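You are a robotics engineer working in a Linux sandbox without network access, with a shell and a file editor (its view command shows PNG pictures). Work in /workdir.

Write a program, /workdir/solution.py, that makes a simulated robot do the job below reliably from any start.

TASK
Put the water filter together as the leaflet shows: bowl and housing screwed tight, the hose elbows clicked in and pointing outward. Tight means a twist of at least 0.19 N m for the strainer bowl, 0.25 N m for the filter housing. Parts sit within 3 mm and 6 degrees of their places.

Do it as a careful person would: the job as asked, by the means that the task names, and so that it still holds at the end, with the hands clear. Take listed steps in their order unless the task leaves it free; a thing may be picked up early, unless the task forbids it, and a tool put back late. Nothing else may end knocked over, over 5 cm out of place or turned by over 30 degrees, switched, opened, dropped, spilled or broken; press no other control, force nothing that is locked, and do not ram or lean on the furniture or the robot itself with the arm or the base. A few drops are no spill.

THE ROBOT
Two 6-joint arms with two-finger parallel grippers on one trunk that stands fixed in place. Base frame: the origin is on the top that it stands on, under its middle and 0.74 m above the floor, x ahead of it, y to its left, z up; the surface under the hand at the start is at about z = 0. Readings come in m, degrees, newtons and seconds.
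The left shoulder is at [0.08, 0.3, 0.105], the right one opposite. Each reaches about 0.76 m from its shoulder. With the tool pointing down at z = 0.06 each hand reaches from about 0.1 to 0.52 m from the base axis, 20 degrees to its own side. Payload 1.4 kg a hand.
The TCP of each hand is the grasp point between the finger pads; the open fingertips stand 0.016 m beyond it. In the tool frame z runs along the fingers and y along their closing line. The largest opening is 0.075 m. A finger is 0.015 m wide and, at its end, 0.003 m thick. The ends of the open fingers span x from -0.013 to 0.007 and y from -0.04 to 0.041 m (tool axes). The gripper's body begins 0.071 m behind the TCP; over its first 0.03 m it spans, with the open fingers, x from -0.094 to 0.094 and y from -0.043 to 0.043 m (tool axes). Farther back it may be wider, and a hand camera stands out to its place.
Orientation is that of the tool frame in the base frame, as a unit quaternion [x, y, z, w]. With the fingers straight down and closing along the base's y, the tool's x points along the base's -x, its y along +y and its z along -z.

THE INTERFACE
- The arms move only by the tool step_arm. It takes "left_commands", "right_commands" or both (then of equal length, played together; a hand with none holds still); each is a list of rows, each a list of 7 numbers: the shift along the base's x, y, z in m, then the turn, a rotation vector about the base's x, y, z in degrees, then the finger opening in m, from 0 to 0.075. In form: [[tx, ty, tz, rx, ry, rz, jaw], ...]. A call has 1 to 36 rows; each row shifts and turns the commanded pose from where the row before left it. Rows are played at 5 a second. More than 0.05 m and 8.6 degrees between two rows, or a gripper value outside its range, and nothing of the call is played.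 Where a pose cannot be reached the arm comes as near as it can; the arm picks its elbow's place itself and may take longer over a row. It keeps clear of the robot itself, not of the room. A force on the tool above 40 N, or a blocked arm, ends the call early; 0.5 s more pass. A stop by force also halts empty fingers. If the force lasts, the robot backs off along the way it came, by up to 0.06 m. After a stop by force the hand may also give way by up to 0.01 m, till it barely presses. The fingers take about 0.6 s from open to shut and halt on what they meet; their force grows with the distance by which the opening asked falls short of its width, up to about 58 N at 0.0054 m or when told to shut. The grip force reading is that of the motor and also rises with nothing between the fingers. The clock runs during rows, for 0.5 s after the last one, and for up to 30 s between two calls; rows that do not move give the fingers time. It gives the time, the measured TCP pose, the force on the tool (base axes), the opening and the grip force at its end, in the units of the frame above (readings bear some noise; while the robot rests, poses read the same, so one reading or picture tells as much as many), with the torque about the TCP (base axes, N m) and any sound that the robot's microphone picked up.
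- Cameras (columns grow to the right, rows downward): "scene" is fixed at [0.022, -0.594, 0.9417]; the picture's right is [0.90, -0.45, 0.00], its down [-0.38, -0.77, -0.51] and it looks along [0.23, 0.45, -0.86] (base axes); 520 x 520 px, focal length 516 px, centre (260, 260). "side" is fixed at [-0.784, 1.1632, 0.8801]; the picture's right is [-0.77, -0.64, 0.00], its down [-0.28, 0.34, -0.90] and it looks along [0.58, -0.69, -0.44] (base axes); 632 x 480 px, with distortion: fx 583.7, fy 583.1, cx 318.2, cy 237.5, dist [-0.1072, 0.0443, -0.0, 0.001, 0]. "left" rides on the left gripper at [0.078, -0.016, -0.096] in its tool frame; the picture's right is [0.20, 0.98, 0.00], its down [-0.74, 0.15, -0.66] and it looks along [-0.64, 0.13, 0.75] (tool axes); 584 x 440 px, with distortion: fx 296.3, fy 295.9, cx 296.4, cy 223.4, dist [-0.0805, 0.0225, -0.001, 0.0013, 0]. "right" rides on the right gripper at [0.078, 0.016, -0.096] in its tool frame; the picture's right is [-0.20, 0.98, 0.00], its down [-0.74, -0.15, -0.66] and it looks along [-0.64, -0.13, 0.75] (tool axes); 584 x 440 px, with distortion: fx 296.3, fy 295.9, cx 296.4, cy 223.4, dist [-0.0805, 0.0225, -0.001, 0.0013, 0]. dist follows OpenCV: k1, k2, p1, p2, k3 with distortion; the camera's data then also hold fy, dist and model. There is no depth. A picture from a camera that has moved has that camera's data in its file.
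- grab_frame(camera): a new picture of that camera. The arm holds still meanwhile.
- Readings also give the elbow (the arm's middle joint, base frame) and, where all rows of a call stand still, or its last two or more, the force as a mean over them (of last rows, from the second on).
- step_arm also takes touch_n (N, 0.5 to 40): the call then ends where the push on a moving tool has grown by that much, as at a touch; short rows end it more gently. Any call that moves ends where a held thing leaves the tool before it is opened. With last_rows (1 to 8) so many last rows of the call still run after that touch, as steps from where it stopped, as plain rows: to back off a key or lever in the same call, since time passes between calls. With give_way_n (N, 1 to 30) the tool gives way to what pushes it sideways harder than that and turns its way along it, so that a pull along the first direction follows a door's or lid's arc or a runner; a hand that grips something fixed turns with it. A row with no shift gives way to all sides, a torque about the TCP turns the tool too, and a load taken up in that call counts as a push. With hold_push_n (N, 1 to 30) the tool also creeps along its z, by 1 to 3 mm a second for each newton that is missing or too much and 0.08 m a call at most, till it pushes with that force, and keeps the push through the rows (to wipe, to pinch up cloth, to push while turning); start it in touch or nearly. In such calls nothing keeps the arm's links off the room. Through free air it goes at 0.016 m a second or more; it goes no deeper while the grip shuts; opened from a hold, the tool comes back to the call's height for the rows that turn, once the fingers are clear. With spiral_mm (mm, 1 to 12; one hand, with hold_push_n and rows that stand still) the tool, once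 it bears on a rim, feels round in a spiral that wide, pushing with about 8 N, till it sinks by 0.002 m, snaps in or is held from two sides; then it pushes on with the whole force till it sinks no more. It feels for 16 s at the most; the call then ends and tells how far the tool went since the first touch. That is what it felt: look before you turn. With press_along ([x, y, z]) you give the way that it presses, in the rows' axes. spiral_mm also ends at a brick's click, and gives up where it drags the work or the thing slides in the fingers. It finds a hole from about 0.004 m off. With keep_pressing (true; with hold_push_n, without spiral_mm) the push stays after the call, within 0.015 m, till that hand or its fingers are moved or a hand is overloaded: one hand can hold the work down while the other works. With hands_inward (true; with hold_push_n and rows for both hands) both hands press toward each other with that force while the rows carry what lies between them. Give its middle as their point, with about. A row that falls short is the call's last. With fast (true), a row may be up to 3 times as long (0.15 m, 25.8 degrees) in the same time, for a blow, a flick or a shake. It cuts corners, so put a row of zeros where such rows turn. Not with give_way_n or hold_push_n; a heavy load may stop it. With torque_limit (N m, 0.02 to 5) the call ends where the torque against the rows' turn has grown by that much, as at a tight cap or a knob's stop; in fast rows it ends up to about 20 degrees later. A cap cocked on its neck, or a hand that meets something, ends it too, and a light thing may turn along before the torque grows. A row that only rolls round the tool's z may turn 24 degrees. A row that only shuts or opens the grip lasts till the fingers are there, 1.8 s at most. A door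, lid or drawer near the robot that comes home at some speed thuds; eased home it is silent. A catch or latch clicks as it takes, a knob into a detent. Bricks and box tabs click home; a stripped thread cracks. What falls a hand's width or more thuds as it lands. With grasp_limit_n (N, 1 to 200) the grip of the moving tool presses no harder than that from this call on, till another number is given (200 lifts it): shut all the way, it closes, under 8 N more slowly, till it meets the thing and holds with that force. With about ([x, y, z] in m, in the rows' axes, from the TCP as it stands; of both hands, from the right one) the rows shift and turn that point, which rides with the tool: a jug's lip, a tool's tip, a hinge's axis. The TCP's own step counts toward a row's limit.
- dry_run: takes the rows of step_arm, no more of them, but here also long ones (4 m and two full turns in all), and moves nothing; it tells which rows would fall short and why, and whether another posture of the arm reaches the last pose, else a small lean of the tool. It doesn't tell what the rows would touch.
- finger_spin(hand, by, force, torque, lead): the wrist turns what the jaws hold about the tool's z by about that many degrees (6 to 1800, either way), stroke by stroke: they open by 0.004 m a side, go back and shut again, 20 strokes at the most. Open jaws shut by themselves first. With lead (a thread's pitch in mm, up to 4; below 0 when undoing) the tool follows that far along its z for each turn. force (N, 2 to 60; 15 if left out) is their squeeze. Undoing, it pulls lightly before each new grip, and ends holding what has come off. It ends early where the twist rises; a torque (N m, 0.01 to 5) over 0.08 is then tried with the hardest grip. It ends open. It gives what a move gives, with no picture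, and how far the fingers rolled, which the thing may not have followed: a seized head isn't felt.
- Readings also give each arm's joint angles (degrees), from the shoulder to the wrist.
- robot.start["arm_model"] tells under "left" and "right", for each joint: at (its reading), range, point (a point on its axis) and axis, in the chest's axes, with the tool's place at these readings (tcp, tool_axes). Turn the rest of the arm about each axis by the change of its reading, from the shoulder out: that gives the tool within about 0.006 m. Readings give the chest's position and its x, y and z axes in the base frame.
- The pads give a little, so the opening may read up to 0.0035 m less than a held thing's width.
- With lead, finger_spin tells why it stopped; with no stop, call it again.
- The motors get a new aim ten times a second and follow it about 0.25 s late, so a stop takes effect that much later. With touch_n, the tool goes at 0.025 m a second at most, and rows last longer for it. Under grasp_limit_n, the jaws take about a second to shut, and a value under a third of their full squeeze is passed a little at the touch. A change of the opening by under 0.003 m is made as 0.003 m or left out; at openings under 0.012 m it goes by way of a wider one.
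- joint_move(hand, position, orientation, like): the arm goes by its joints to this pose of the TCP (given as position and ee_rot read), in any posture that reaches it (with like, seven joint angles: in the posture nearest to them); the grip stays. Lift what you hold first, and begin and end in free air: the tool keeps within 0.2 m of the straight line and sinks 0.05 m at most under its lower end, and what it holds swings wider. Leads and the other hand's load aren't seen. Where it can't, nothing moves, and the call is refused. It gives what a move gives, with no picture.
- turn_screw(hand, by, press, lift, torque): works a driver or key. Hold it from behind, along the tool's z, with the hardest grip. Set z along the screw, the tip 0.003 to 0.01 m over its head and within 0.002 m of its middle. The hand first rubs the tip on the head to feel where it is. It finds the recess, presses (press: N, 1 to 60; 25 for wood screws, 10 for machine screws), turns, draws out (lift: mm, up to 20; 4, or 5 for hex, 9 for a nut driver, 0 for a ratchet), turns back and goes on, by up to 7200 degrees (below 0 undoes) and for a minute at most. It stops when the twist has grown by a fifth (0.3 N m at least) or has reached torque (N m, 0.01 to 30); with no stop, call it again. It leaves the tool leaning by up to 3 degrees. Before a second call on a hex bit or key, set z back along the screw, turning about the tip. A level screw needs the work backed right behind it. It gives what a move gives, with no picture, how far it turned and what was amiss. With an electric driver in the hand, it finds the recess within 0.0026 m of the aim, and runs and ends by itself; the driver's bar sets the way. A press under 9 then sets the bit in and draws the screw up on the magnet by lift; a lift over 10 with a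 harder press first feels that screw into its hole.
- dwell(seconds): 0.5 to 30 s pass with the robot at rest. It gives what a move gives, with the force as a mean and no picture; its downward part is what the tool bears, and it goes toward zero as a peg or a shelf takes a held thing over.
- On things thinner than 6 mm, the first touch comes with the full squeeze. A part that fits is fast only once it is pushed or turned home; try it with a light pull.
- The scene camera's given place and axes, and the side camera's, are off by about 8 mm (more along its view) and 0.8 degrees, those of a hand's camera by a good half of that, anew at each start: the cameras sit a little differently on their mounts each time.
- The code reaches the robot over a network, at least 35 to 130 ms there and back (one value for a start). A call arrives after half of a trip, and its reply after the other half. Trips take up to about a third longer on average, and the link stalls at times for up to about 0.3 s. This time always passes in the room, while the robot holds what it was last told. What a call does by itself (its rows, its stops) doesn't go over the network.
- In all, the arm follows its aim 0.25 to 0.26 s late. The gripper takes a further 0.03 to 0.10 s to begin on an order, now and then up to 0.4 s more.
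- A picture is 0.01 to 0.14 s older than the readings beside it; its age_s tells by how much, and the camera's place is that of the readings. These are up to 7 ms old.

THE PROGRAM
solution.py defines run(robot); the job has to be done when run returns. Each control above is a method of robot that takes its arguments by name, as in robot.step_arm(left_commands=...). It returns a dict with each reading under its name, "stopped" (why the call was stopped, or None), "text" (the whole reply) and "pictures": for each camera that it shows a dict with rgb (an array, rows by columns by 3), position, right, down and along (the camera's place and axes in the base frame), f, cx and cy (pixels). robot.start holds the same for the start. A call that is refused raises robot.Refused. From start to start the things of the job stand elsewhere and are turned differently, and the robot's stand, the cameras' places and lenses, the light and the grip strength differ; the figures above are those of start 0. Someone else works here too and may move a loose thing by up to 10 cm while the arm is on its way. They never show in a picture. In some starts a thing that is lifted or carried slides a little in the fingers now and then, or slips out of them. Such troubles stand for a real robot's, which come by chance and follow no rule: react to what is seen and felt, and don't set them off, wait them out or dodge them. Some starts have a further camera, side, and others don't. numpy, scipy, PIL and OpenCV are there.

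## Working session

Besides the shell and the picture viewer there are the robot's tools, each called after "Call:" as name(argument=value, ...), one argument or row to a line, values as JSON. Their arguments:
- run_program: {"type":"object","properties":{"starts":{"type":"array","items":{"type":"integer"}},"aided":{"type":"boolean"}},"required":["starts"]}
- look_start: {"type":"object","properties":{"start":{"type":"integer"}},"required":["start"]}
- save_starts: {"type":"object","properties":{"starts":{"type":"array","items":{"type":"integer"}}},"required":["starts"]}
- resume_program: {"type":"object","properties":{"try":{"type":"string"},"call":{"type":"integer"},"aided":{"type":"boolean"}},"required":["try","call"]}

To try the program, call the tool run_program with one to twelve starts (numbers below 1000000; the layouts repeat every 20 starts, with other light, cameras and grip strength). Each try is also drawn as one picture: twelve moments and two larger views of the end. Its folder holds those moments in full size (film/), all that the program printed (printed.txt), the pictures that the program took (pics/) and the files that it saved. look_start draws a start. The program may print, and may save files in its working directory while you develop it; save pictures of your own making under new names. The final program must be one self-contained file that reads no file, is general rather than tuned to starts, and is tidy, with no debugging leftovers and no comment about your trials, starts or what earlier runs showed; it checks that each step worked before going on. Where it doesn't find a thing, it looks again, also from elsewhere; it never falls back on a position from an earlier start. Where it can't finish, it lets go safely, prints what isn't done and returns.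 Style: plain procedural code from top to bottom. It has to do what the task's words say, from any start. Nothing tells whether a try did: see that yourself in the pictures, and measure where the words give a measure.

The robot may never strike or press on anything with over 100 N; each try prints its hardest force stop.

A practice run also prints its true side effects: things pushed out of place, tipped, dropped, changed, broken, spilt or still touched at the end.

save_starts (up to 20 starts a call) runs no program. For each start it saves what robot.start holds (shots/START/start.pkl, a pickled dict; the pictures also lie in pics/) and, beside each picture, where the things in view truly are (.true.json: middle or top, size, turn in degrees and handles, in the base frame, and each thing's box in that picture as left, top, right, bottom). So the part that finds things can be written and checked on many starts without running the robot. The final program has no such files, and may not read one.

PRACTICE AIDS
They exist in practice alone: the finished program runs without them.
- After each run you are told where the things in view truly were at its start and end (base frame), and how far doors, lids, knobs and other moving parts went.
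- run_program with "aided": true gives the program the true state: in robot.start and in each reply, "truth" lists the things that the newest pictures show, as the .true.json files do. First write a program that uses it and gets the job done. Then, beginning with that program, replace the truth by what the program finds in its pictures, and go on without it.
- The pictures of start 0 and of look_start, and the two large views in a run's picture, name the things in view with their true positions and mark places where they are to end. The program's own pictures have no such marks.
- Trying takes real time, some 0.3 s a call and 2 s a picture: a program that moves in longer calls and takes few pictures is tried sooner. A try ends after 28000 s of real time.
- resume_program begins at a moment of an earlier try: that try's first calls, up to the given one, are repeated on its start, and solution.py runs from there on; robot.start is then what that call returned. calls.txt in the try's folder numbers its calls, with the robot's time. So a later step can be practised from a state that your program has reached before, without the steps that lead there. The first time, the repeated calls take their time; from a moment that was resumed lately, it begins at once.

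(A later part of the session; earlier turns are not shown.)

View /tmp/ends.png

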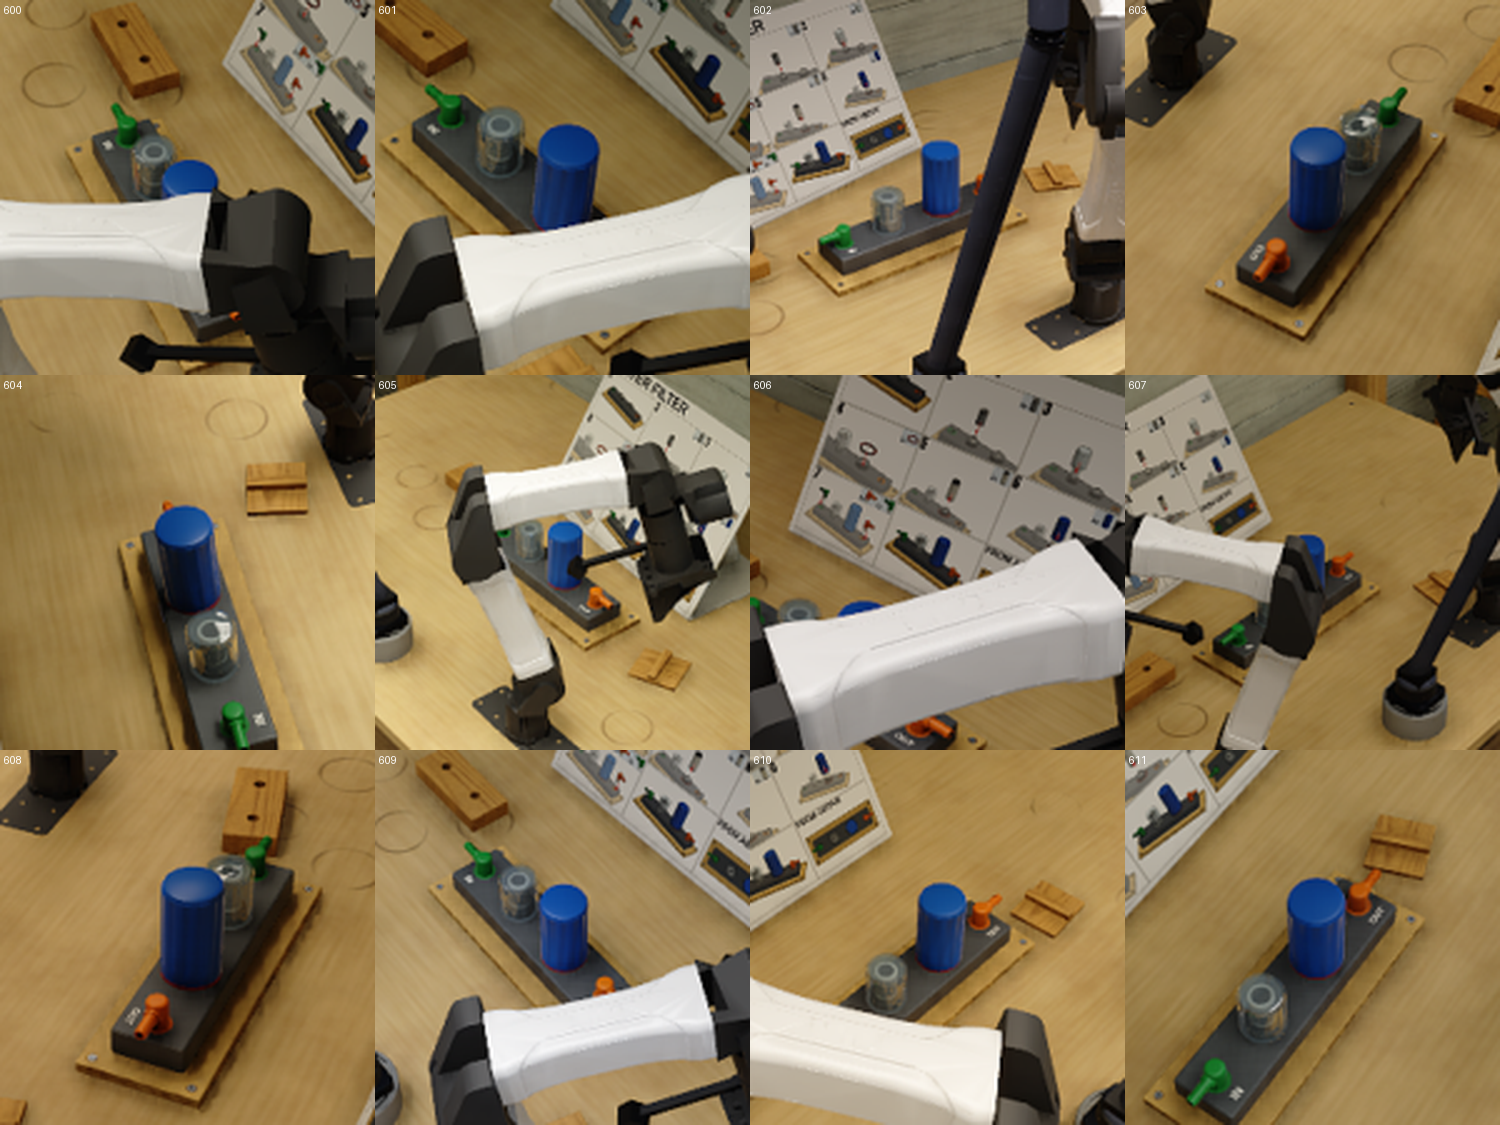

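```bash
cd /workdir; sed -n 1640,2040p solution.py
```

```text
    tools = poses.reshape(-1, 4, 4) @ grasp["pose"]
    stations = [tools, tools @ shift(z=-BACK_OFF / 2), tools @ shift(z=-BACK_OFF), shift(z=rise / 2) @ tools, shift(z=rise) @ tools]
    q = joints_for(hand, np.array(stations))
    ease = np.minimum((joint_margin(q).min(0) - 2 * DEG) / (10 * DEG), 1)
    ease *= (abs(tools[:, 2, 1]) < 0.42) & (apply(tools, hand_corners(hand, grasp["opening"]))[..., 2].min(1) > job["level"] + 0.5 * MM)
    keep = np.flatnonzero(ease > 0)
    if len(keep):
        room = clearance(hand, q[:, keep].reshape(-1, 6), grasp["opening"], obstacles(hand, (name,), parked=True))
        ease[keep] = np.minimum(ease[keep], ((room.reshape(len(q), -1).min(0) - TOUCHING) / 0.008).clip(0) ** 0.5)
    q = np.nan_to_num(q[0])
    ease *= 1 - 0.05 * norm(q[:, 3:] - [-0.6, 0, 0]) - 0.6 * abs(tools[:, 2, 1])
    for failed in arms[hand]["failed"]:
        ease *= 1 - 0.9 * np.exp(-(norm((q - failed) * JOINT_REACH) / 0.07) ** 2)
    return ease.clip(0).reshape(poses.shape[:-2])


def shun(hand, tool):
    """Makes later plans for this part avoid a posture in which something didn't work."""
    arms[hand]["failed"].append(np.nan_to_num(joints_for(hand, tool)))


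def holds_at(name, poses, rise, choices):
    """Those of the choices (hand, grasp) that work at one of these poses of a part:
    (merit, hand, grasp, that pose), best first. An elbow's first pose is its best."""
    found = []
    for hand, grasp in choices:
        ease = grasp["merit"] * ease_of(hand, name, grasp, poses, rise) ** 0.5
        if name in ELBOWS:
            ease *= 0.93 + 0.07 * poses[:, :3, 0] @ poses[0, :3, 0]
        if ease.max() > 0:
            found.append((ease.max(), hand, grasp, poses[ease.argmax()]))
    return sorted(found, key=lambda hold: -hold[0])


def free_spots(name, count=24):
    """Places on the bench with room to put a part down, those near it first."""
    spots = np.vstack([middle_of(name), CELLS[IN_FRONT & (abs(CELLS[:, 1]) < 0.47)]]) * [1, 1, 0]
    room = nearness(frame(None, spots), np.array([[0, 0, 0.005], [0, 0, 0.03]]), solids_of((name,)) + fixed_solids(), 0.2)
    spots = spots[room > extent_of(name) / 2 + 0.025]
    chosen = []
    for spot in spots[np.argsort(norm(spots - middle_of(name)) + norm(spots - things["head"][:3, 3]))]:
        if all(norm(spot - other) > 0.055 for other in chosen):
            chosen.append(spot)
    return np.array(chosen[:2 * count]).reshape(-1, 3)


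def resting_poses(name):
    """For each way in which a part can be put down: that way, and its poses at the free
    spots, with those that look alike in one row."""
    spots = free_spots(name)
    for rest, _ in ways_to_rest(name):
        upright = rest[2, 2] > 0.9
        if len(spots) and not (upright and name in ELBOWS or rest[2, 2] < -0.1 or lowest_of(name, rest) > 0.005):
            poses = frame(None, spots)[:, None] @ turned(Z, np.radians(np.arange(0, 1 if upright else 360, 30)))
            yield rest, poses.reshape(-1, 1, 4, 4) @ turns_of(name, rest)[slice(0, None, 2) if upright else slice(2)]


def first_holds(name):
    """The holds by which a part can be taken from where it lies; in a tight place the jaws open less."""
    job["level"] = min(lowest_of(name, things[name]), 0.002)
    grasps = grasps_of(name)
    grasps += [dict(grasp, opening=grasp["width"] + SPARE / 2, merit=0.6 * grasp["merit"]) for grasp in grasps]
    return holds_at(name, turns_of(name, things[name]), lift_for(name), product(arms, grasps))


def last_holds(name, choices):
    """The holds by which a part can be lowered to its place."""
    lowest = WAY_DOWN[name][2] + 0.007 * (name == RING)
    return holds_at(name, turns_of(name, at_height(seat_of(name), lowest), any_way=True), entry_height(name) - lowest, choices)


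def relay_plan(name, first):
    """A way to put the part down elsewhere or turned, so that a hand can then take it to its place."""
    best, last = dict(merit=0), last_holds(name, product(arms, grasps_of(name)))
    for rest, poses in resting_poses(name) if first and last else ():
        merits = [np.array([np.minimum(merit, grasp["merit"] * ease_of(hand, name, grasp, poses @ grasp["tipped"], 0.04) ** 0.5)
                            for merit, hand, grasp, _ in holds]) for holds in (first[:8], last)]
        both = merits[0] * merits[1].max((0, 2))[:, None] * (1 + 0.3 * (rest[2, 2] > 0.9) - 0.3 * norm(poses[..., :3, 3] - middle_of(name)))
        k, n, m = np.unravel_index(both.argmax(), both.shape)
        if both.max() > best["merit"]:
            _, hand, grasp, here = first[k]
            best = dict(merit=both.max(), hand=hand, grasp=grasp, here=here, there=poses[n, m] @ grasp["tipped"], relay=True)
    return best


def plan_for(name):
    """How to take a part toward its place: the hand, the grasp, and the part's poses here
    and there. Where no good grasp serves at both ends, there is a place to put it down first."""
    first = first_holds(name)
    plan = max([dict(merit=min(merit, later), hand=hand, grasp=grasp, here=here, there=there, relay=False)
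                for merit, hand, grasp, here in first for later, _, _, there in last_holds(name, [(hand, grasp)])],
               key=lambda plan: plan["merit"], default=dict(merit=0))
    if plan["merit"] < 0.35:
        relay = relay_plan(name, first)
        plan = relay if relay["merit"] > 1.5 * plan["merit"] else plan
    require(plan["merit"], f"no hand can bring the {name} from where it lies to its place")
    return plan


def way_out(name):
    """A plan to move an elbow from where the bowl and the housing are going to hem it in; None if they aren't."""
    first, plan = first_holds(name), dict(merit=0)
    things["fitted"] = things["head"]
    if first and max([0] + [hold[0] for hold in first_holds(name)]) < min(0.3, 0.8 * first[0][0]):
        plan = relay_plan(name, first)
    del things["fitted"]
    return plan if plan["merit"] else None


# ---------------------------------------------------------------- finding a part again

END_ON = {BOWL: 0.52, HOUSING: 0.83}   # cosine between a part's axis and the best line of sight to its ends


def points_on(name):
    return apply(things[name], skin(SOLIDS[name], extent_of(name) / 3))


def close_views(name, count=2):
    """Views of the place where a thing was last seen, from different sides; of the bowl, across its axis."""
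    def bonus(hand, q, eyes):
        along = abs(unit(eyes - middle_of(name)) @ things[name][:3, 2])
        return from_another_side(middle_of(name), views, 0.5)(hand, q, eyes) - 0.8 * along * (name == BOWL)

    views = []
    for _ in range(count):
        view = look_at(free_hands(), points_on(name), (0.13, 0.22), (42, 88), without=(name, RING if name == REST else None), bonus=bonus)
        views += [view] if view is not None else []
    return views


def search_for(name):
    """Looks for a part all over the bench, first where it was last seen."""
    last = middle_of(name) if name in things else np.array([0.3, 0, 0])
    things.pop(name, None)
    for hand in free_hands():
        park(hand)
    job["unknown"], views, found = 0.1, [], False
    for radius in (0.2, math.inf, 0.2, math.inf):
        unseen = weights_about(last, radius)
        while not found and cover(unseen, views, 2):
            share, pose, _ = find_in(name, views[-2:], views)
            found = is_sure(name, share + 0.08)
    job["unknown"] = 0.0
    require(found, f"the {name} was not found")
    things[name] = pose


def end_vote(name, view):
    """Above zero if a view along the bowl or the housing agrees with its pose about which end is open.
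    The housing's bore is darker than its rim. From the clear bowl's open end the rim shows as a
    band with less blue; from its other end the opening is a pale disc."""
    camera, middle = camera_of(view), middle_of(name)
    along = unit(camera[:3, 3] - middle) @ things[name][:3, 2]
    near = frame(axes(-np.sign(along) * things[name][:3, 2], camera[:3, 3] - middle), middle) @ shift(z=-MIDDLE[name][2])

    def tint(points):
        uv = pixels(view, apply(inv(camera) @ near, np.array(points) * MM))
        free = ~lookup(view["mask"], uv, True)
        return np.median([lookup(plane, uv[free], 0) for plane in colours(view)], 1) if free.mean() > 0.5 else np.full(3, np.nan)

    if name == HOUSING:
        light, _, blue = tint(circle(0, 0, 0, 26, BLUE)[:, :3]) - tint(circle(0, 0, 0, 16, BLUE)[:, :3])
        votes = np.clip([(light + blue - 0.22) / 0.1], -3, 3)
    else:
        blue = np.array([tint([[r * math.cos(a), r * math.sin(a), 0] for a in np.linspace(-1, 1, 23)])[2] for r in range(12, 30)])
        band = np.max([min(blue[k - 6:k].max(), blue[k:k + 7].max()) - blue[k] for k in range(6, 12)])
        patch = [(k, y) for k in np.linspace(0, 1, 5) for y in range(-9, 10, 2)]
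        _, red, blue = tint([[14 * k - 10, y, 58] for k, y in patch]) - tint([[-20, y, 42 + 7 * k] for k, y in patch])
        votes = np.clip([(band - 0.065) / 0.03, (blue - red + 0.19) / 0.05], -1.5, 1.5)
    return -np.sign(along) * np.nansum(votes) * (abs(abs(along) - END_ON[name]) < 0.17)


def find_open_end(name, views):
    """Turns a hollow part's pose the right way round. Adds the views that it takes."""
    def bonus(hand, q, eyes):
        return (from_another_side(middle_of(name), views, 0.3)(hand, q, eyes)
                - 2 * abs(abs(unit(eyes - middle_of(name)) @ things[name][:3, 2]) - END_ON[name]))

    for attempt in range(5):
        view = look_at(free_hands(), points_on(name), (0.13, 0.2), (32, 70), bonus=bonus, without=(name,))
        views += [view] if view is not None else []
        things[name] = fit_thing(name, things[name], views, (5, 3, 2))[1]
        vote = sum(end_vote(name, view) for view in views)
        if attempt and abs(vote) > 3.5:
            break
    if vote < 0:
        things[name] = fit_thing(name, reversed_pose(name, things[name]), views, (5, 3, 2))[1]


def locate(name):
    """Finds where a loose part lies now. Returns the close views that show it there."""
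    for attempt in range(6):
        if name in things:
            views = close_views(name)
            share, pose = fit_either_way(name, things[name], views)
            if is_sure(name, share + 0.02 * attempt) and len(views) > 1 and is_plausible(name, pose, views):
                things[name] = pose
                return views
            share, pose, _ = find_in(name, views, views)
            if is_sure(name, share + 0.08):
                things[name] = pose
                continue
        search_for(name)
    raise Unfinished(f"the {name} can't be made out")


# ---------------------------------------------------------------- taking and leaving a part

def still_holds(hand):
    arm = arms[hand]
    return arm["load"] is not None and max(arm["grasp"]["width"] - 0.007, 0.0015) < arm["gap"] < arm["grasp"]["width"] + 0.004


def let_go(hand, opening=None):
    """Eases the grip, so that the load settles between the fingers, and then opens the hand."""
    arm = arms[hand]
    solids_of()
    arm["load"] = None
    for gap in arm["gap"] + np.array([-0.4, 2.7]) * MM if arm["gap"] > 0.015 else ():
        set_jaw(hand, gap)
    set_jaw(hand, arm["grasp"]["opening"] if opening is None else opening)


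def back_off(hand):
    glide(hand, tool_now(hand) @ shift(z=-BACK_OFF), step=0.01)


def centred(in_hand, grasp):
    """A part's pose in the hand after the closing fingers have squared and centred it."""
    contact = in_hand @ grasp["pose"]
    squared = rotm(np.cross(contact[:3, 1], [0, 1, 0])) @ contact[:3, :3]
    return frame(squared, contact[:3, 3] * [1, 0, 1]) @ inv(grasp["pose"])


def close_on(hand, name, grasp, force):
    arm = arms[hand]
    set_jaw(hand, 0.0, grasp_limit_n=force)
    play(hand, [arm["aim"]])
    arm.update(load=name, grasp=grasp)
    arm["in hand"] = arm["as grasped"] = centred(inv(tool_now(hand)) @ things[name], grasp)
    return still_holds(hand)


def come_to(hand, tool, opening):
    """Brings the open hand in front of where it is to grasp. Tells whether it got there."""
    before = tool @ shift(z=-BACK_OFF)
    if make_way(hand) and go(hand, joints_for(hand, before), opening) and settle(hand, before, tolerance=1.5 * MM) < 0.005:
        return True
    shun(hand, tool)
    return False


def reach_in(hand, tool):
    reply = glide(hand, tool, step=0.008, touch_n=10)
    return (not reply["cut"] or norm(tool_now(hand)[:3, 3] - tool[:3, 3]) < 0.004) and settle(hand, tool, tolerance=0.7 * MM) < 0.004


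def pick(name, plan, views):
    """Takes the part up as planned, if a last look shows it where it was. Tells whether it is in the hand."""
    hand, grasp = plan["hand"], plan["grasp"]
    if not come_to(hand, plan["here"] @ grasp["pose"], grasp["opening"]):
        return False
    view = snap(hand)
    share, _ = fit_thing(name, plan["here"], [view], (6, 4, 2), view)
    _, pose = fit_thing(name, plan["here"], views + [view], (6, 4, 3, 2), view)
    if is_sure(name, share + 0.2) and norm(apply(pose, MIDDLE[name]) - middle_of(name)) < 0.008:
        things[name] = pose
        tool = pose @ grasp["pose"]
        below = lowest_of(name, pose).clip(-0.005, 0.002) + MM - apply(tool, hand_corners(hand, grasp["opening"]))[:, 2].min()
        if reach_in(hand, shift(z=max(below, 0)) @ tool) and close_on(hand, name, grasp, GRIP_FORCE[name]):
            glide(hand, shift(z=lift_for(name)) @ tool_now(hand), step=0.01)
            if still_holds(hand):
                return True
        set_jaw(hand, grasp["opening"])
        arms[hand]["load"] = None
        back_off(hand)
    shun(hand, plan["here"] @ grasp["pose"])
    return False


def sight_by_head(view, name):
    """Like sight_of, with the camera's pose made more exact by the head's edges in the picture."""
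    camera, screens = camera_of(view), screens_in(view, (name, BOWL) if name == GAUZE else (name,))
    pose, _, share, count = fit_pose(things["head"], spread(0.8 * MM, 0.15 * DEG, inv(camera) @ things["head"]), head_outline,
                                     [(view, camera, screens_in(view, ("head",)), 0)], (4, 2, 2))
    return (view, things["head"] @ inv(pose) @ camera, screens, 0.2) if share > 0.6 and count > 30 else (view, camera, screens, 1.0)


def measure_load(hand, views):
    """Finds how the part sits in the hand: about as it was grasped, unless it has plainly
    slid or swung since. Tells whether the views show it there."""
    arm = arms[hand]
    name, tool, grasped = arm["load"], tool_now(hand), arm["as grasped"]
    sights = [sight_by_head(view, name) for view in views]

    def fit(start, slide, swing, reaches):
        spin = 6 * DEG if name in ELBOWS and arm["grasp"]["width"] < 0.03 else max(DEG, swing / 3)
        return fit_part(name, tool @ start, spread((slide, 0.6 * MM, slide), (max(DEG, swing / 4), swing, spin), start), sights, reaches)

    share, pose = fit(grasped, 1.5 * MM, 2 * DEG, (6, 4, 2, 2))
    slides = [turned(Y, a * DEG) @ shift(length) @ turned(Y, -a * DEG) for length in (0.01, 0.02) for a in range(0, 360, 45)]
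    wider = [(slide @ grasped, 5 * MM, 8 * DEG, (12, 8, 5, 3, 2)) for slide in [shift()] + slides]
    wider.insert(1, (grasped, 10 * MM, 17 * DEG, (24, 18, 12, 8, 5, 3, 2)))
    for search in wider:
        if len(views) > 1 and share < BEYOND_DOUBT:
            slid = fit(*search)
            if slid[0] > share + (0.04 if name == BOWL else 0.1) and is_sure(name, slid[0] + 0.1):
                share, pose = slid
                arm["as grasped"] = inv(tool) @ pose
    if is_sure(name, share + 0.2):
        arm["in hand"] = inv(tool) @ pose
    return is_sure(name, share + 0.2)


def tool_for(hand, pose):
    """The tool's pose that brings its load to this pose."""
    return pose @ inv(arms[hand]["in hand"])


def watch(hand, views):
    """A view from the other hand of the lower end of this hand's load and of what is below it, across the given views."""
    name, foot = arms[hand]["load"], load_now(hand)[:3, 3]
    points = np.vstack([circle(0, 0, z, extent_of(name) / 3, LIGHT, 8)[:, :3] for z in (-0.01, 0.005, 0.03)]) + foot

    def across(hand, q, eyes):
        ways = [unit((eye - foot) * [1, 1, 0]) for eye in [eyes] + [camera_of(view)[:3, 3] for view in views]]
        return 0.5 * np.min([abs(np.cross(ways[0], way)[:, 2]) for way in ways[1:]], 0)

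    return look_at([OTHER[hand]], points, (0.13, 0.24), (12, 50), bonus=across, without=(name, "head", GAUZE, CARTRIDGE))


def shows_inner_part(hand, views):
    """Whether the part that belongs under the load stands in its place, as long as it can be seen."""
    name = arms[hand]["load"]
    if name not in INSIDE or name == HOUSING and load_now(hand)[2, 3] < middle_of(CARTRIDGE)[2]:
        return True
    sights = [sight_by_head(view, INSIDE[name]) for view in views]
    return fit_part(INSIDE[name], things[INSIDE[name]], spread(MM, DEG), sights, (4, 2, 2))[0] > 0.5


def check_load(hand, cameras):
    """Measures the load from these cameras as they stand, and from more sides if it shows badly.
    Returns the views; none if they don't show all to be in order."""
    views = [snap(camera) for camera in cameras]
    for count in (2, 3, 4):
        if len(views) < count and still_holds(hand):
            views += filter(None, [watch(hand, views)])
        if (count > 2 or arms[hand]["load"] != BOWL) and still_holds(hand) and measure_load(hand, views) and shows_inner_part(hand, views):
            return views
    return []


def raise_to(hand, pose):
    """Lifts the load straight up if it hangs lower than it would at this pose."""
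    name = arms[hand]["load"]
    sunk = lowest_of(name, pose) - lowest_of(name, load_now(hand))
    if sunk > 3 * MM:
        glide(hand, shift(z=sunk) @ tool_now(hand), step=0.005)


def line_up(hand, pose, tolerance):
    """Brings the held part to this pose, checked by both cameras. Tells whether it is there."""
    views = []
    for attempt in range(5):
        raise_to(hand, pose)
        if attempt:
            glide(hand, tool_for(hand, pose), step=0.008)
        elif not lower(hand, pose):
            return False
        settle(hand, tool_for(hand, pose), arms[hand]["in hand"][:3, 3], tolerance / 2)
        views = check_load(hand, [view["hand"] for view in views[:2]] or [hand])
        off = difference(pose, load_now(hand))
        off = max(norm(off[:2]), 0.03 * norm(off[3:5]))
        if not views or off < tolerance * (0.8 + 0.2 * attempt):
            break
        if off > 5 * MM and park(OTHER[hand]):
            del views[1:]
    return park(OTHER[hand]) and bool(views) and off < 3 * MM


def carry(hand, pose):
    """Carries the load to this pose by a clear way."""
    return go(hand, joints_for(hand, tool_for(hand, pose))) and still_holds(hand)


def lower(hand, pose, beyond=0.0):
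    """Lowers the load to this pose, or by so much beyond. Tells whether it got there, or nearly, before it
    touched something. The joints' friction can feel like a touch, but doesn't come again."""
    for force in (3.5, 5, 6):
        cut = glide(hand, tool_for(hand, shift(z=-beyond) @ pose), step=0.004, touch_n=force)["cut"]
        if not cut or load_now(hand)[2, 3] < pose[2, 3] + 0.004:
            return True
    return False


def put_down(hand, pose=None):
    """Sets the load down on the bench at this pose, or else right below; looks for one that has slipped out."""
    name = arms[hand]["load"]
    if pose is not None and still_holds(hand) and carry(hand, shift(z=0.025) @ pose):
        settle(hand, tool_for(hand, shift(z=0.025) @ pose), tolerance=MM)
```

```bash
cd /workdir; sed -n 2040,2434p solution.py
```

```text
        settle(hand, tool_for(hand, shift(z=0.025) @ pose), tolerance=MM)
    if still_holds(hand):
        now = load_now(hand)
        lower(hand, shift(z=-lowest_of(name, now)) @ now, 0.008)
        let_go(hand)
        back_off(hand)
    else:
        let_go(hand)
        search_for(name)


def set_aside(hand):
    """Puts the load down at a free spot: lying if its open end has to be told again,
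    and just as it is held if there is no better way."""
    arm = arms[hand]
    name, best = arm["load"], (0, None)
    held = load_now(hand)
    held = shift(*-apply(held, MIDDLE[name])[:2], 0.012 - lowest_of(name, held)) @ held
    ways = [(1 if (rest[2, 2] > 0.9) != (name in END_ON) else 0.3, poses) for rest, poses in resting_poses(name)]
    ways.append((0.05, frame(None, free_spots(name))[:, None] @ turned(Z, np.radians(np.arange(0, 360, 30))) @ held))
    for worth, poses in ways:
        ease = worth * ease_of(hand, name, dict(arm["grasp"], pose=inv(arm["in hand"])), poses, 0.04)
        best = max(best, (ease.max(), poses.reshape(-1, 4, 4)[ease.argmax()]), key=lambda option: option[0])
    put_down(hand, best[1])


def fetch(name):
    """Gets a part into a hand that can take it to its place. Returns the hand, and the
    part's pose there as that hand can reach it."""
    known_end = False
    for _ in range(8):
        before = things.get(name)
        views = locate(name)
        known_end = known_end and angle(before[:3, 2], things[name][:3, 2]) < 30 * DEG
        if name in END_ON and not known_end and (name == HOUSING or abs(things[name][2, 2]) < 0.5):
            find_open_end(name, views)
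        plan = plan_for(name)
        known_end = pick(name, plan, views)
        if known_end and plan["relay"]:
            put_down(plan["hand"], plan["there"])
        elif known_end:
            return plan["hand"], plan["there"]
    raise Unfinished(f"the {name} could not be picked up")


def move_out(name):
    """Lays an elbow in the open while a hand can still get at it."""
    for _ in range(3):
        if name not in things or not way_out(name):
            return
        views = locate(name)
        plan = way_out(name)
        if plan and pick(name, plan, views):
            put_down(plan["hand"], plan["there"])


# ---------------------------------------------------------------- checking a part on the head

def find_on_head(name, guess):
    """Looks at a part that should be about at this pose on the head; it may lean, and an elbow may be turned any way.
    Returns how far it is off its seat, or None if it doesn't show there."""
    things[name], views, guesses = guess, [], [shift(z=up) @ guess for up in (0, 0.004, 0.008, 0.016)]
    prior = spread((3 * MM, 3 * MM, 5 * MM), (4 * DEG, 4 * DEG, 15 * DEG), shift(*-MIDDLE[name]))
    if name in ELBOWS:
        prior = spread((0.5 * MM, 0.5 * MM, 4 * MM), (1.5 * DEG, 1.5 * DEG, 15 * DEG), shift(z=-0.012))
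        guesses += [shift(z=up) @ guess @ turned(Z, a * DEG) for up in (0, 0.008) for a in range(10, 360, 20)]
    elif name != RING:
        guesses += [guess @ turned(Z, a * DEG) @ shift(-0.004) @ turned(Y, 14 * DEG) for a in range(0, 360, 45)]
    for _ in range(3):
        views += close_views(name)
        sights = [sight_by_head(view, name) for view in views[-4:]]
        share, pose = 0.0, guess
        for start in guesses:
            if share < BEYOND_DOUBT:
                share, pose = max((share, pose), fit_part(name, start, prior, sights, (12, 8, 5, 3, 2)), key=lambda fit: fit[0])
        if is_sure(name, share + 0.08):
            things[name] = pose
            return difference(seat_of(name), pose)
    return None


def is_seated(name, off):
    """What is on a thread or a spigot can be off in height only."""
    if off is None:
        return False
    if name == RING or name in ELBOWS:
        return norm(off[:3]) < 2.2 * MM and norm(off[3:5 if name == RING else 6]) < 3.5 * DEG
    return abs(off[2]) < 2.5 * MM and norm(off[:2]) < 5 * MM


def is_home(name):
    return is_seated(name, find_on_head(name, seat_of(name)))


def touch_top(name, poses, gap, start, force):
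    """Comes down from the height start on a part at one of these poses, with the fingertips
    this far apart along its y, till they meet it with this force. Returns the hand."""
    _, middle, half = SOLIDS[name][0]
    grasps = [dict(grasp_at(middle @ shift(z=half[2]), lean, (0.001, 0.016), gap, 1), opening=gap) for lean in (0, -10, 10, 20)]
    for _ in range(4):
        for _, hand, grasp, pose in holds_at(name, poses, start, product(arms, grasps))[:1]:
            tool = pose @ grasp["pose"]
            if come_to(hand, tool, gap):
                glide(hand, shift(z=start) @ tool, step=0.008)
                settle(hand, shift(z=start) @ tool)
                glide(hand, shift(z=-0.004) @ tool, step=0.004, touch_n=force)
                return hand
    raise Unfinished(f"no hand can press the {name} down")


def seat_ring(name):
    """Presses the ring down where it hangs on the boss, more firmly if it stays. Tells whether it lies on the head."""
    seat = seat_of(name)
    off = find_on_head(name, seat)
    for force, gap in product((14, 18, 22), (0.05, 0.0515, 0.0485)):
        if off is None or is_seated(name, off):
            break
        level = frame(axes(UP, seat[:3, :3] @ [off[3], off[4], 0]), seat[:3, 3]) @ turned(Z, np.radians([0, 180]))
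        back_off(touch_top(name, level, gap, 0.022, force))
        off = find_on_head(name, seat)
    return is_seated(name, off)


# ---------------------------------------------------------------- screwing

STROKE_STEP = 6 * DEG
TIGHT = {BOWL: 0.19, HOUSING: 0.25}
TWIST_DOUBT = 0.15   # how much of a twist that is read may be the joints' friction, in N m
MOST_TURNS = 5.5


def longest_run(good):
    """The first index and the length of the longest run of True."""
    edges = np.flatnonzero(np.diff(np.r_[0, good, 0].astype(int))).reshape(-1, 2)
    return max(((a, b - a) for a, b in edges), key=lambda run: run[1], default=(0, 0))


def plan_strokes(name):
    """The hand and grasp that can turn an upright part farthest clockwise, and the tool's poses along that stroke."""
    radius, height = SIZE[name]
    poses = frame(None, things[name][:3, 3]) @ turned(Z, -np.arange(0, 4 * math.pi, STROKE_STEP))
    best = (0, None, None, None)
    for hand in arms:
        for lean in (0, 8, 16, 25, -8, -16, 35):
            grasp = grasp_at(shift(z=height - 0.016), lean, (-0.001, 0.004), 2 * radius, 1)
            ease = np.tile(ease_of(hand, name, grasp, poses[:len(poses) // 2], 0.01), 2)
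            first, count = longest_run(ease > 0.45)
            merit = min(count, 24) * (1 - abs(lean) / 70) * ease[first:first + count].sum() / max(count, 1)
            if merit > best[0]:
                first += max(count - 26, 0) // 2
                best = (merit, hand, grasp, poses[first:first + min(count, 26)] @ grasp["pose"])
    require(best[0] > 2, f"no hand can turn the {name}")
    return best[1:]


def stroke(hand, grasp, tools, force, press, **options):
    """Grips, takes the tool through its poses while it presses down by so much, lets go and turns back.
    Returns how many turns it made and the twist that it met at the end; None if the fingers lost the part."""
    arm, way = arms[hand], joints_for(hand, tools)
    settle(hand, tools[0], tolerance=MM)
    set_jaw(hand, 0.0, grasp_limit_n=force)
    if abs(arm["gap"] - grasp["width"]) < 0.005:
        play(hand, joints_for(hand, shift(z=-press) @ tools), **options)
    if abs(arm["gap"] - grasp["width"]) > 0.005:
        set_jaw(hand, arm["gap"] + 0.004)
        return None
    along, reached = tool_now(hand)[:3, 2], norm(way - arm["aim"]).argmin()
    twist = min(arm["torque"][2], arm["torque"] @ along / along[2])
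    set_jaw(hand, grasp["opening"])
    play(hand, way[reached::-1])
    return reached * STROKE_STEP / (2 * math.pi), twist


def screw_on(name, hand, grasp, tools):
    """Runs a part down its thread in long strokes, and once it resists, tightens it in short ones: in a long
    one the fingers would roll off. Their squeeze limits the twist: they slip, and grip a little harder each time.
    Returns whether the part is tight, and how many turns it ran."""
    force, turns, resists, tight = 14, 0, False, False
    for _ in range(60 if reach_in(hand, tools[0]) else 0):
        result = stroke(hand, grasp, tools[:5], force, 2.5 * MM) if resists else stroke(hand, grasp, tools, force, 2.5 * MM, torque_limit=0.22)
        if result is None or turns > MOST_TURNS:
            break
        made, twist = result
        if twist > TIGHT[name] + TWIST_DOUBT * (1.6 if force < 50 else 1):
            tight = True
            break
        turns += 0 if resists else made
        force = min(force * (1.15 if twist > TWIST_DOUBT else 1), 58)
        resists = twist > 0.7 * TWIST_DOUBT or not resists and made * 2 * math.pi < (len(tools) - 2) * STROKE_STEP
    back_off(hand)
    return tight, turns


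def screw_tight(name):
    """Screws a part on if it stands on its thread; one that binds too high up, or never takes, is
    undone and begun again. Tells whether it is tight and home."""
    for _ in range(4):
        off = find_on_head(name, at_height(seat_of(name), WAY_DOWN[name][2]))
        if off is None or norm(off[:2]) > 4 * MM or norm(off[3:5]) > 5 * DEG:
            break
        things[name] = shift(z=off[2]) @ seat_of(name)
        hand, grasp, tools = plan_strokes(name)
        if not come_to(hand, tools[0], grasp["opening"]):
            continue
        tight, turns = screw_on(name, hand, grasp, tools)
        if tight and is_home(name):
            return True
        if (tight or turns > MOST_TURNS) and come_to(hand, tools[-1], grasp["opening"]) and reach_in(hand, tools[-1]):
            for _ in range(math.ceil(3.5 * 2 * math.pi / ((len(tools) - 1) * STROKE_STEP))):
                if stroke(hand, grasp, tools[::-1], 45, 0.0) is None:
                    break
            back_off(hand)
    return False


# ---------------------------------------------------------------- turning an elbow outward and clicking it in

STIFFNESS = np.array([80, 80, 80, 10, 10, 10])   # of the joints, in N m a radian


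def plan_twist(name, off):
    """Plans the twists that turn an elbow, which sits in its port and is off by this angle, outward.
    Returns the hand and the grasp for the first of them, and the elbow's turns on its way.
    Once it has clicked it turns stiffly, and fingers on its round body may slip."""
    grasps = [dict(grasp, merit=0.05) if has_clicked() and 0.015 < grasp["width"] < 0.03 else grasp
              for grasp in upright_grasps() + spout_grasps()]
    holds, best = list(product(arms, grasps)), (100, None, None, None)
    cannot_push = np.array([grasp["width"] < 0.015 for _, grasp in holds])
    for way in [off] + [off - math.copysign(2 * math.pi, off)] * bool(abs(off) > 20 * DEG):
        turns = np.linspace(way, 0, int(abs(way) / STROKE_STEP) + 2)
        eases = np.array([grasp["merit"] * ease_of(hand, name, grasp, seat_of(name) @ turned(Z, turns), 0.01) for hand, grasp in holds])
        ahead = np.zeros(len(turns))
        for k in reversed(range(len(turns) - 1)):
            trouble = (np.minimum.accumulate(eases[:, k:], 1)[:, 1:] + 1e-6) ** -0.5 + ahead[k + 1:]
            trouble[:, -1] += 2 * cannot_push
            ahead[k] = trouble.min()
        hold, steps = np.unravel_index(trouble.argmin(), trouble.shape)
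        best = min(best, (ahead[0] + 0.1 * abs(way), *holds[hold], turns[:steps + 2]), key=lambda plan: plan[0])
    require(best[1], f"no hand can turn the {name}")
    return best[1:]


def has_clicked():
    return "snap" in job["heard"] or "click" in job["heard"]


def push(hand, point):
    """Pushes straight down at this point of the tool, harder and harder till something clicks.
    The aim leads each joint by what its share of the force bends it."""
    arm, rest = arms[hand], arms[hand]["aim"]
    frames = links(base_of(hand), arm["q"])
    lead = np.array([T[:3, axis] @ np.cross(apply(frames[-1], point) - T[:3, 3], -UP) for T, axis in zip(frames, JOINT_AXIS)])
    for force in (8, 14, 20, 26, 31, 36):
        if has_clicked() or play(hand, joint_line(hand, arm["aim"], rest + force * lead / STIFFNESS, 0.004, 1.5 * DEG), rest=3)["cut"]:
            break
    play(hand, joint_line(hand, arm["aim"], rest, 0.008, 3 * DEG))


def twist_outward(name, off):
    """Turns an elbow toward its way, and if it gets there pushes it in the same grip."""
    hand, grasp, turns = plan_twist(name, off[5])
    tools = shift(z=off[2]) @ seat_of(name) @ turned(Z, turns) @ grasp["pose"]
    if not come_to(hand, tools[0], grasp["opening"]):
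        return
    if reach_in(hand, tools[0]) and close_on(hand, name, grasp, 50):
        play(hand, joints_for(hand, tools))
        settle(hand, tools[-1])
        if turns[-1] == 0 and grasp["width"] > 0.015:
            push(hand, inv(grasp["pose"])[:3, 3])
    let_go(hand, grasp["opening"])
    back_off(hand)


def click_in(name):
    """Turns an elbow that stands in its port outward and pushes it home, from its top if need be.
    Tells whether it is there."""
    presses = 0
    for _ in range(9):
        off = find_on_head(name, shift(z=MM) @ frame(axes(UP, things[name][:3, 0]), seat_of(name)[:3, 3]))
        if off is None or is_seated(name, off) and has_clicked():
            return off is not None
        if abs(off[5]) > 2.5 * DEG:
            twist_outward(name, off)
            continue
        require(presses < 3, f"the {name} doesn't click in")
        hand = touch_top(name, seat_of(name) @ turned(Z, np.radians(np.arange(0, 360, 30))), 0.0, off[2] + 0.008, 3)
        push(hand, (0.001, 0, 0.016))
        back_off(hand)
        presses += 1
    return False


# ---------------------------------------------------------------- the steps of the leaflet

def high_over(hand, there):
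    """The load's pose above its place; where the arm reaches so high, with room for a slide in the fingers."""
    arm = arms[hand]
    poses = [at_height(there, entry_height(arm["load"]) + spare) for spare in (SLIDE, SLIDE / 2, 0)]
    for pose in poses[:-1]:
        q = joints_for(hand, tool_for(hand, pose))
        if joint_margin(q) > 3 * DEG and clearance(hand, q[None], arm["gap"], obstacles(hand), load_points(hand))[0] > 2 * TOUCHING:
            return pose
    return poses[-1]


def hold_at(hand, pose, tolerance):
    """Lowers the load to this pose. Returns how far it is still off."""
    lower(hand, pose)
    return settle(hand, tool_for(hand, pose), arms[hand]["in hand"][:3, 3], tolerance)


def bring_down(hand, there):
    """Lines the load up over each narrow place and lowers it to where it is to be let go. Tells
    whether it got there. The finger inside the ring can't pass the top of the boss: it stops just above."""
    name = arms[hand]["load"]
    _, _, free, narrows = WAY_DOWN[name]
    seen = check_load(hand, [hand])
    if not (park(OTHER[hand]) and seen and all(line_up(hand, at_height(there, height + HOVER), room) for height, room in narrows)):
        return False
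    if name == RING:
        below = load_now(hand)[2, 3] - fingertip_height(hand)
        return hold_at(hand, at_height(there, free + max(below, 0)), 0.35 * MM) < 2 * MM and still_holds(hand)
    close = at_height(there, narrows[-1][0] + 2.5 * MM)
    for _ in range(2):
        hold_at(hand, close, 0.5 * MM)
        for feeling in ({}, dict(spiral_mm=3)):
            sink(hand, load_now(hand)[2, 3] - free + MM, **feeling)
            if not still_holds(hand) or load_now(hand)[2, 3] < free + (4 if name in ELBOWS else 2.5) * MM:
                return still_holds(hand)
    return False


def set_on(name):
    """Fetches a part and leaves it on the head. Tells whether that worked; if not, the part is on the bench."""
    hand, there = fetch(name)
    job["heard"] = ""
    for _ in range(3):
        if not carry(hand, high_over(hand, there)):
            break
        if bring_down(hand, there):
            let_go(hand)
            back_off(hand)
            return True
        if still_holds(hand):
            raise_to(hand, high_over(hand, there))
    if still_holds(hand):
        shun(hand, tool_for(hand, there))
    set_aside(hand)
    return False


def make_fast(name):
    """Does what is left to do for a part that has been set on the head. Tells whether it is home."""
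    job["level"] = 0.0
    return (screw_tight if name in TIGHT else click_in if name in ELBOWS else seat_ring if name == RING else is_home)(name)


def install(name):
    """Fits a part. Where the bowl or the housing has come off again, what belongs under it is checked first."""
    for arm in arms.values():
        arm["failed"] = []
    for _ in range(4):
        if set_on(name) and make_fast(name):
            return
        if name in INSIDE and locate(name) and not is_over_seat(name, things[name]) and not is_home(INSIDE[name]):
            install(INSIDE[name])
    raise Unfinished(f"the {name} doesn't go into its place")


def withdraw():
    """Puts down what the hands still hold and takes them away from the work."""
    for hand in arms:
        try:
            if still_holds(hand):
                set_aside(hand)
            park(hand)
        except (Unfinished, job["robot"].Refused) as trouble:
            print(f"The {hand} hand stays where it is: {trouble}")


def run(robot):
    set_up(robot)
    to_do = list(PARTS)
    try:
        survey()
        while to_do:
            for elbow in ELBOWS if to_do[0] in (GAUZE, CARTRIDGE) else ():
                move_out(elbow)
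            install(to_do[0])
            to_do.pop(0)
    except (Unfinished, robot.Refused) as trouble:
        print(f"Stopped: {trouble}. Not fitted: {', '.join(to_do)}.")
    withdraw()
    if not to_do:
        print("The filter is put together.")
```

```bash
cd /workdir; head -c 1500 runs/069_start603/calls.txt; echo; echo ...; cut -c1-400 runs/069_start603/calls.txt | sed -n 300,312p; echo; grep -n "^\s*#" solution.py | grep -v "\-\-\-\-\-" | head -40; grep -n -i "start [0-9]\|trial\|run 0\|debug\|earlier" solution.py
```

```text
1 3.6 s step_arm
2 7.0 s step_arm
3 11.5 s step_arm
4 16.6 s step_arm
5 16.7 s grab_frame
6 22.4 s step_arm
7 26.6 s step_arm
8 32.1 s step_arm
9 32.2 s grab_frame
10 39.7 s step_arm
11 39.7 s grab_frame
12 44.4 s step_arm
13 44.5 s grab_frame
14 52.8 s step_arm
15 57.5 s step_arm
16 57.5 s grab_frame
17 65.5 s step_arm
18 66.5 s step_arm
19 66.5 s grab_frame
20 69.6 s step_arm
21 69.7 s grab_frame
22 74.4 s step_arm
23 74.4 s grab_frame
24 81.1 s step_arm
25 81.2 s grab_frame
26 84.7 s step_arm
27 84.7 s grab_frame
28 92.6 s step_arm
29 93.5 s step_arm
30 93.5 s grab_frame
31 97.2 s step_arm
32 97.2 s grab_frame
33 105.0 s step_arm
34 106.4 s step_arm
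35 114.0 s step_arm
36 114.1 s grab_frame
37 122.0 s step_arm
38 122.9 s step_arm
39 123.0 s grab_frame
40 126.8 s step_arm
41 126.9 s grab_frame
42 134.8 s step_arm
43 138.6 s step_arm
44 138.6 s grab_frame
45 146.5 s step_arm
46 147.9 s step_arm
47 147.9 s grab_frame
48 155.8 s step_arm
49 156.6 s step_arm
50 156.6 s grab_frame
51 160.1 s step_arm
52 160.1 s grab_frame
53 168.0 s step_arm
54 170.0 s step_arm
55 170.0 s grab_frame
56 177.9 s step_arm
57 179.5 s step_arm
58 179.5 s grab_frame
59 184.4 s step_arm
60 184.5 s grab_frame
61 191.6 s step_arm
62 191.6 s grab_frame
63 199.4 s step_arm
64 200.2 s step_arm
65 206.1 s step_arm
66 206.2 s grab_frame
67 212.2 s step_arm
68 218.9 s step_arm
69 219.0 s grab_frame
70 227.4 s step_arm
71 229.1 s step_arm
72 229.2 s grab_frame
73 234.4 s step_arm
74 240.0 s step_arm
75 240.0 s 
...
300 810.7 s step_arm
301 816.9 s step_arm
302 818.4 s step_arm
303 824.6 s step_arm
304 827.1 s step_arm
305 833.3 s step_arm
306 834.9 s step_arm
307 841.0 s step_arm
308 842.0 s step_arm
309 844.5 s step_arm
310 851.1 s step_arm
311 852.6 s step_arm
312 858.8 s step_arm

103:# A solid is (is it round?, pose, half sizes): a box, or a cylinder along its z.
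177:# Joints: base yaw, shoulder, elbow, wrist pitch, wrist yaw, roll; all zero
178:# with the upper arm upright and the tool pointing down.
189:# What the readings don't tell: the base's pose, the joints' zero, their sag
190:# under weight, their play, and the camera's place on the hand.
280:# An outline is an array with a row for each point on a thing's visible edges:
281:# place, direction of the edge, outward direction, and the mix of log colours
282:# that is greater inside than outside.
531:# Sections through a finger: z, its back and front x, its inner and outer y from the pad.
754:# Its frame lies on the bench under its middle, with x from IN to OUT.
758:# x, radius and top of the threaded boss; radius and top of its spigot; radius of the spigot's dark bore
874:# A part's frame lies in the end that goes down, with z along its axis; an elbow's spout points along x.
1004:# For each part: its place along the head; the height of its lower end when it is home, and where it
1005:# is let go; and the heights of the narrow places on its way down, each with the play that it has there.grep: warning: stray \ before -
grep: warning: stray \ before -
grep: warning: stray \ before -
grep: warning: stray \ before -
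```

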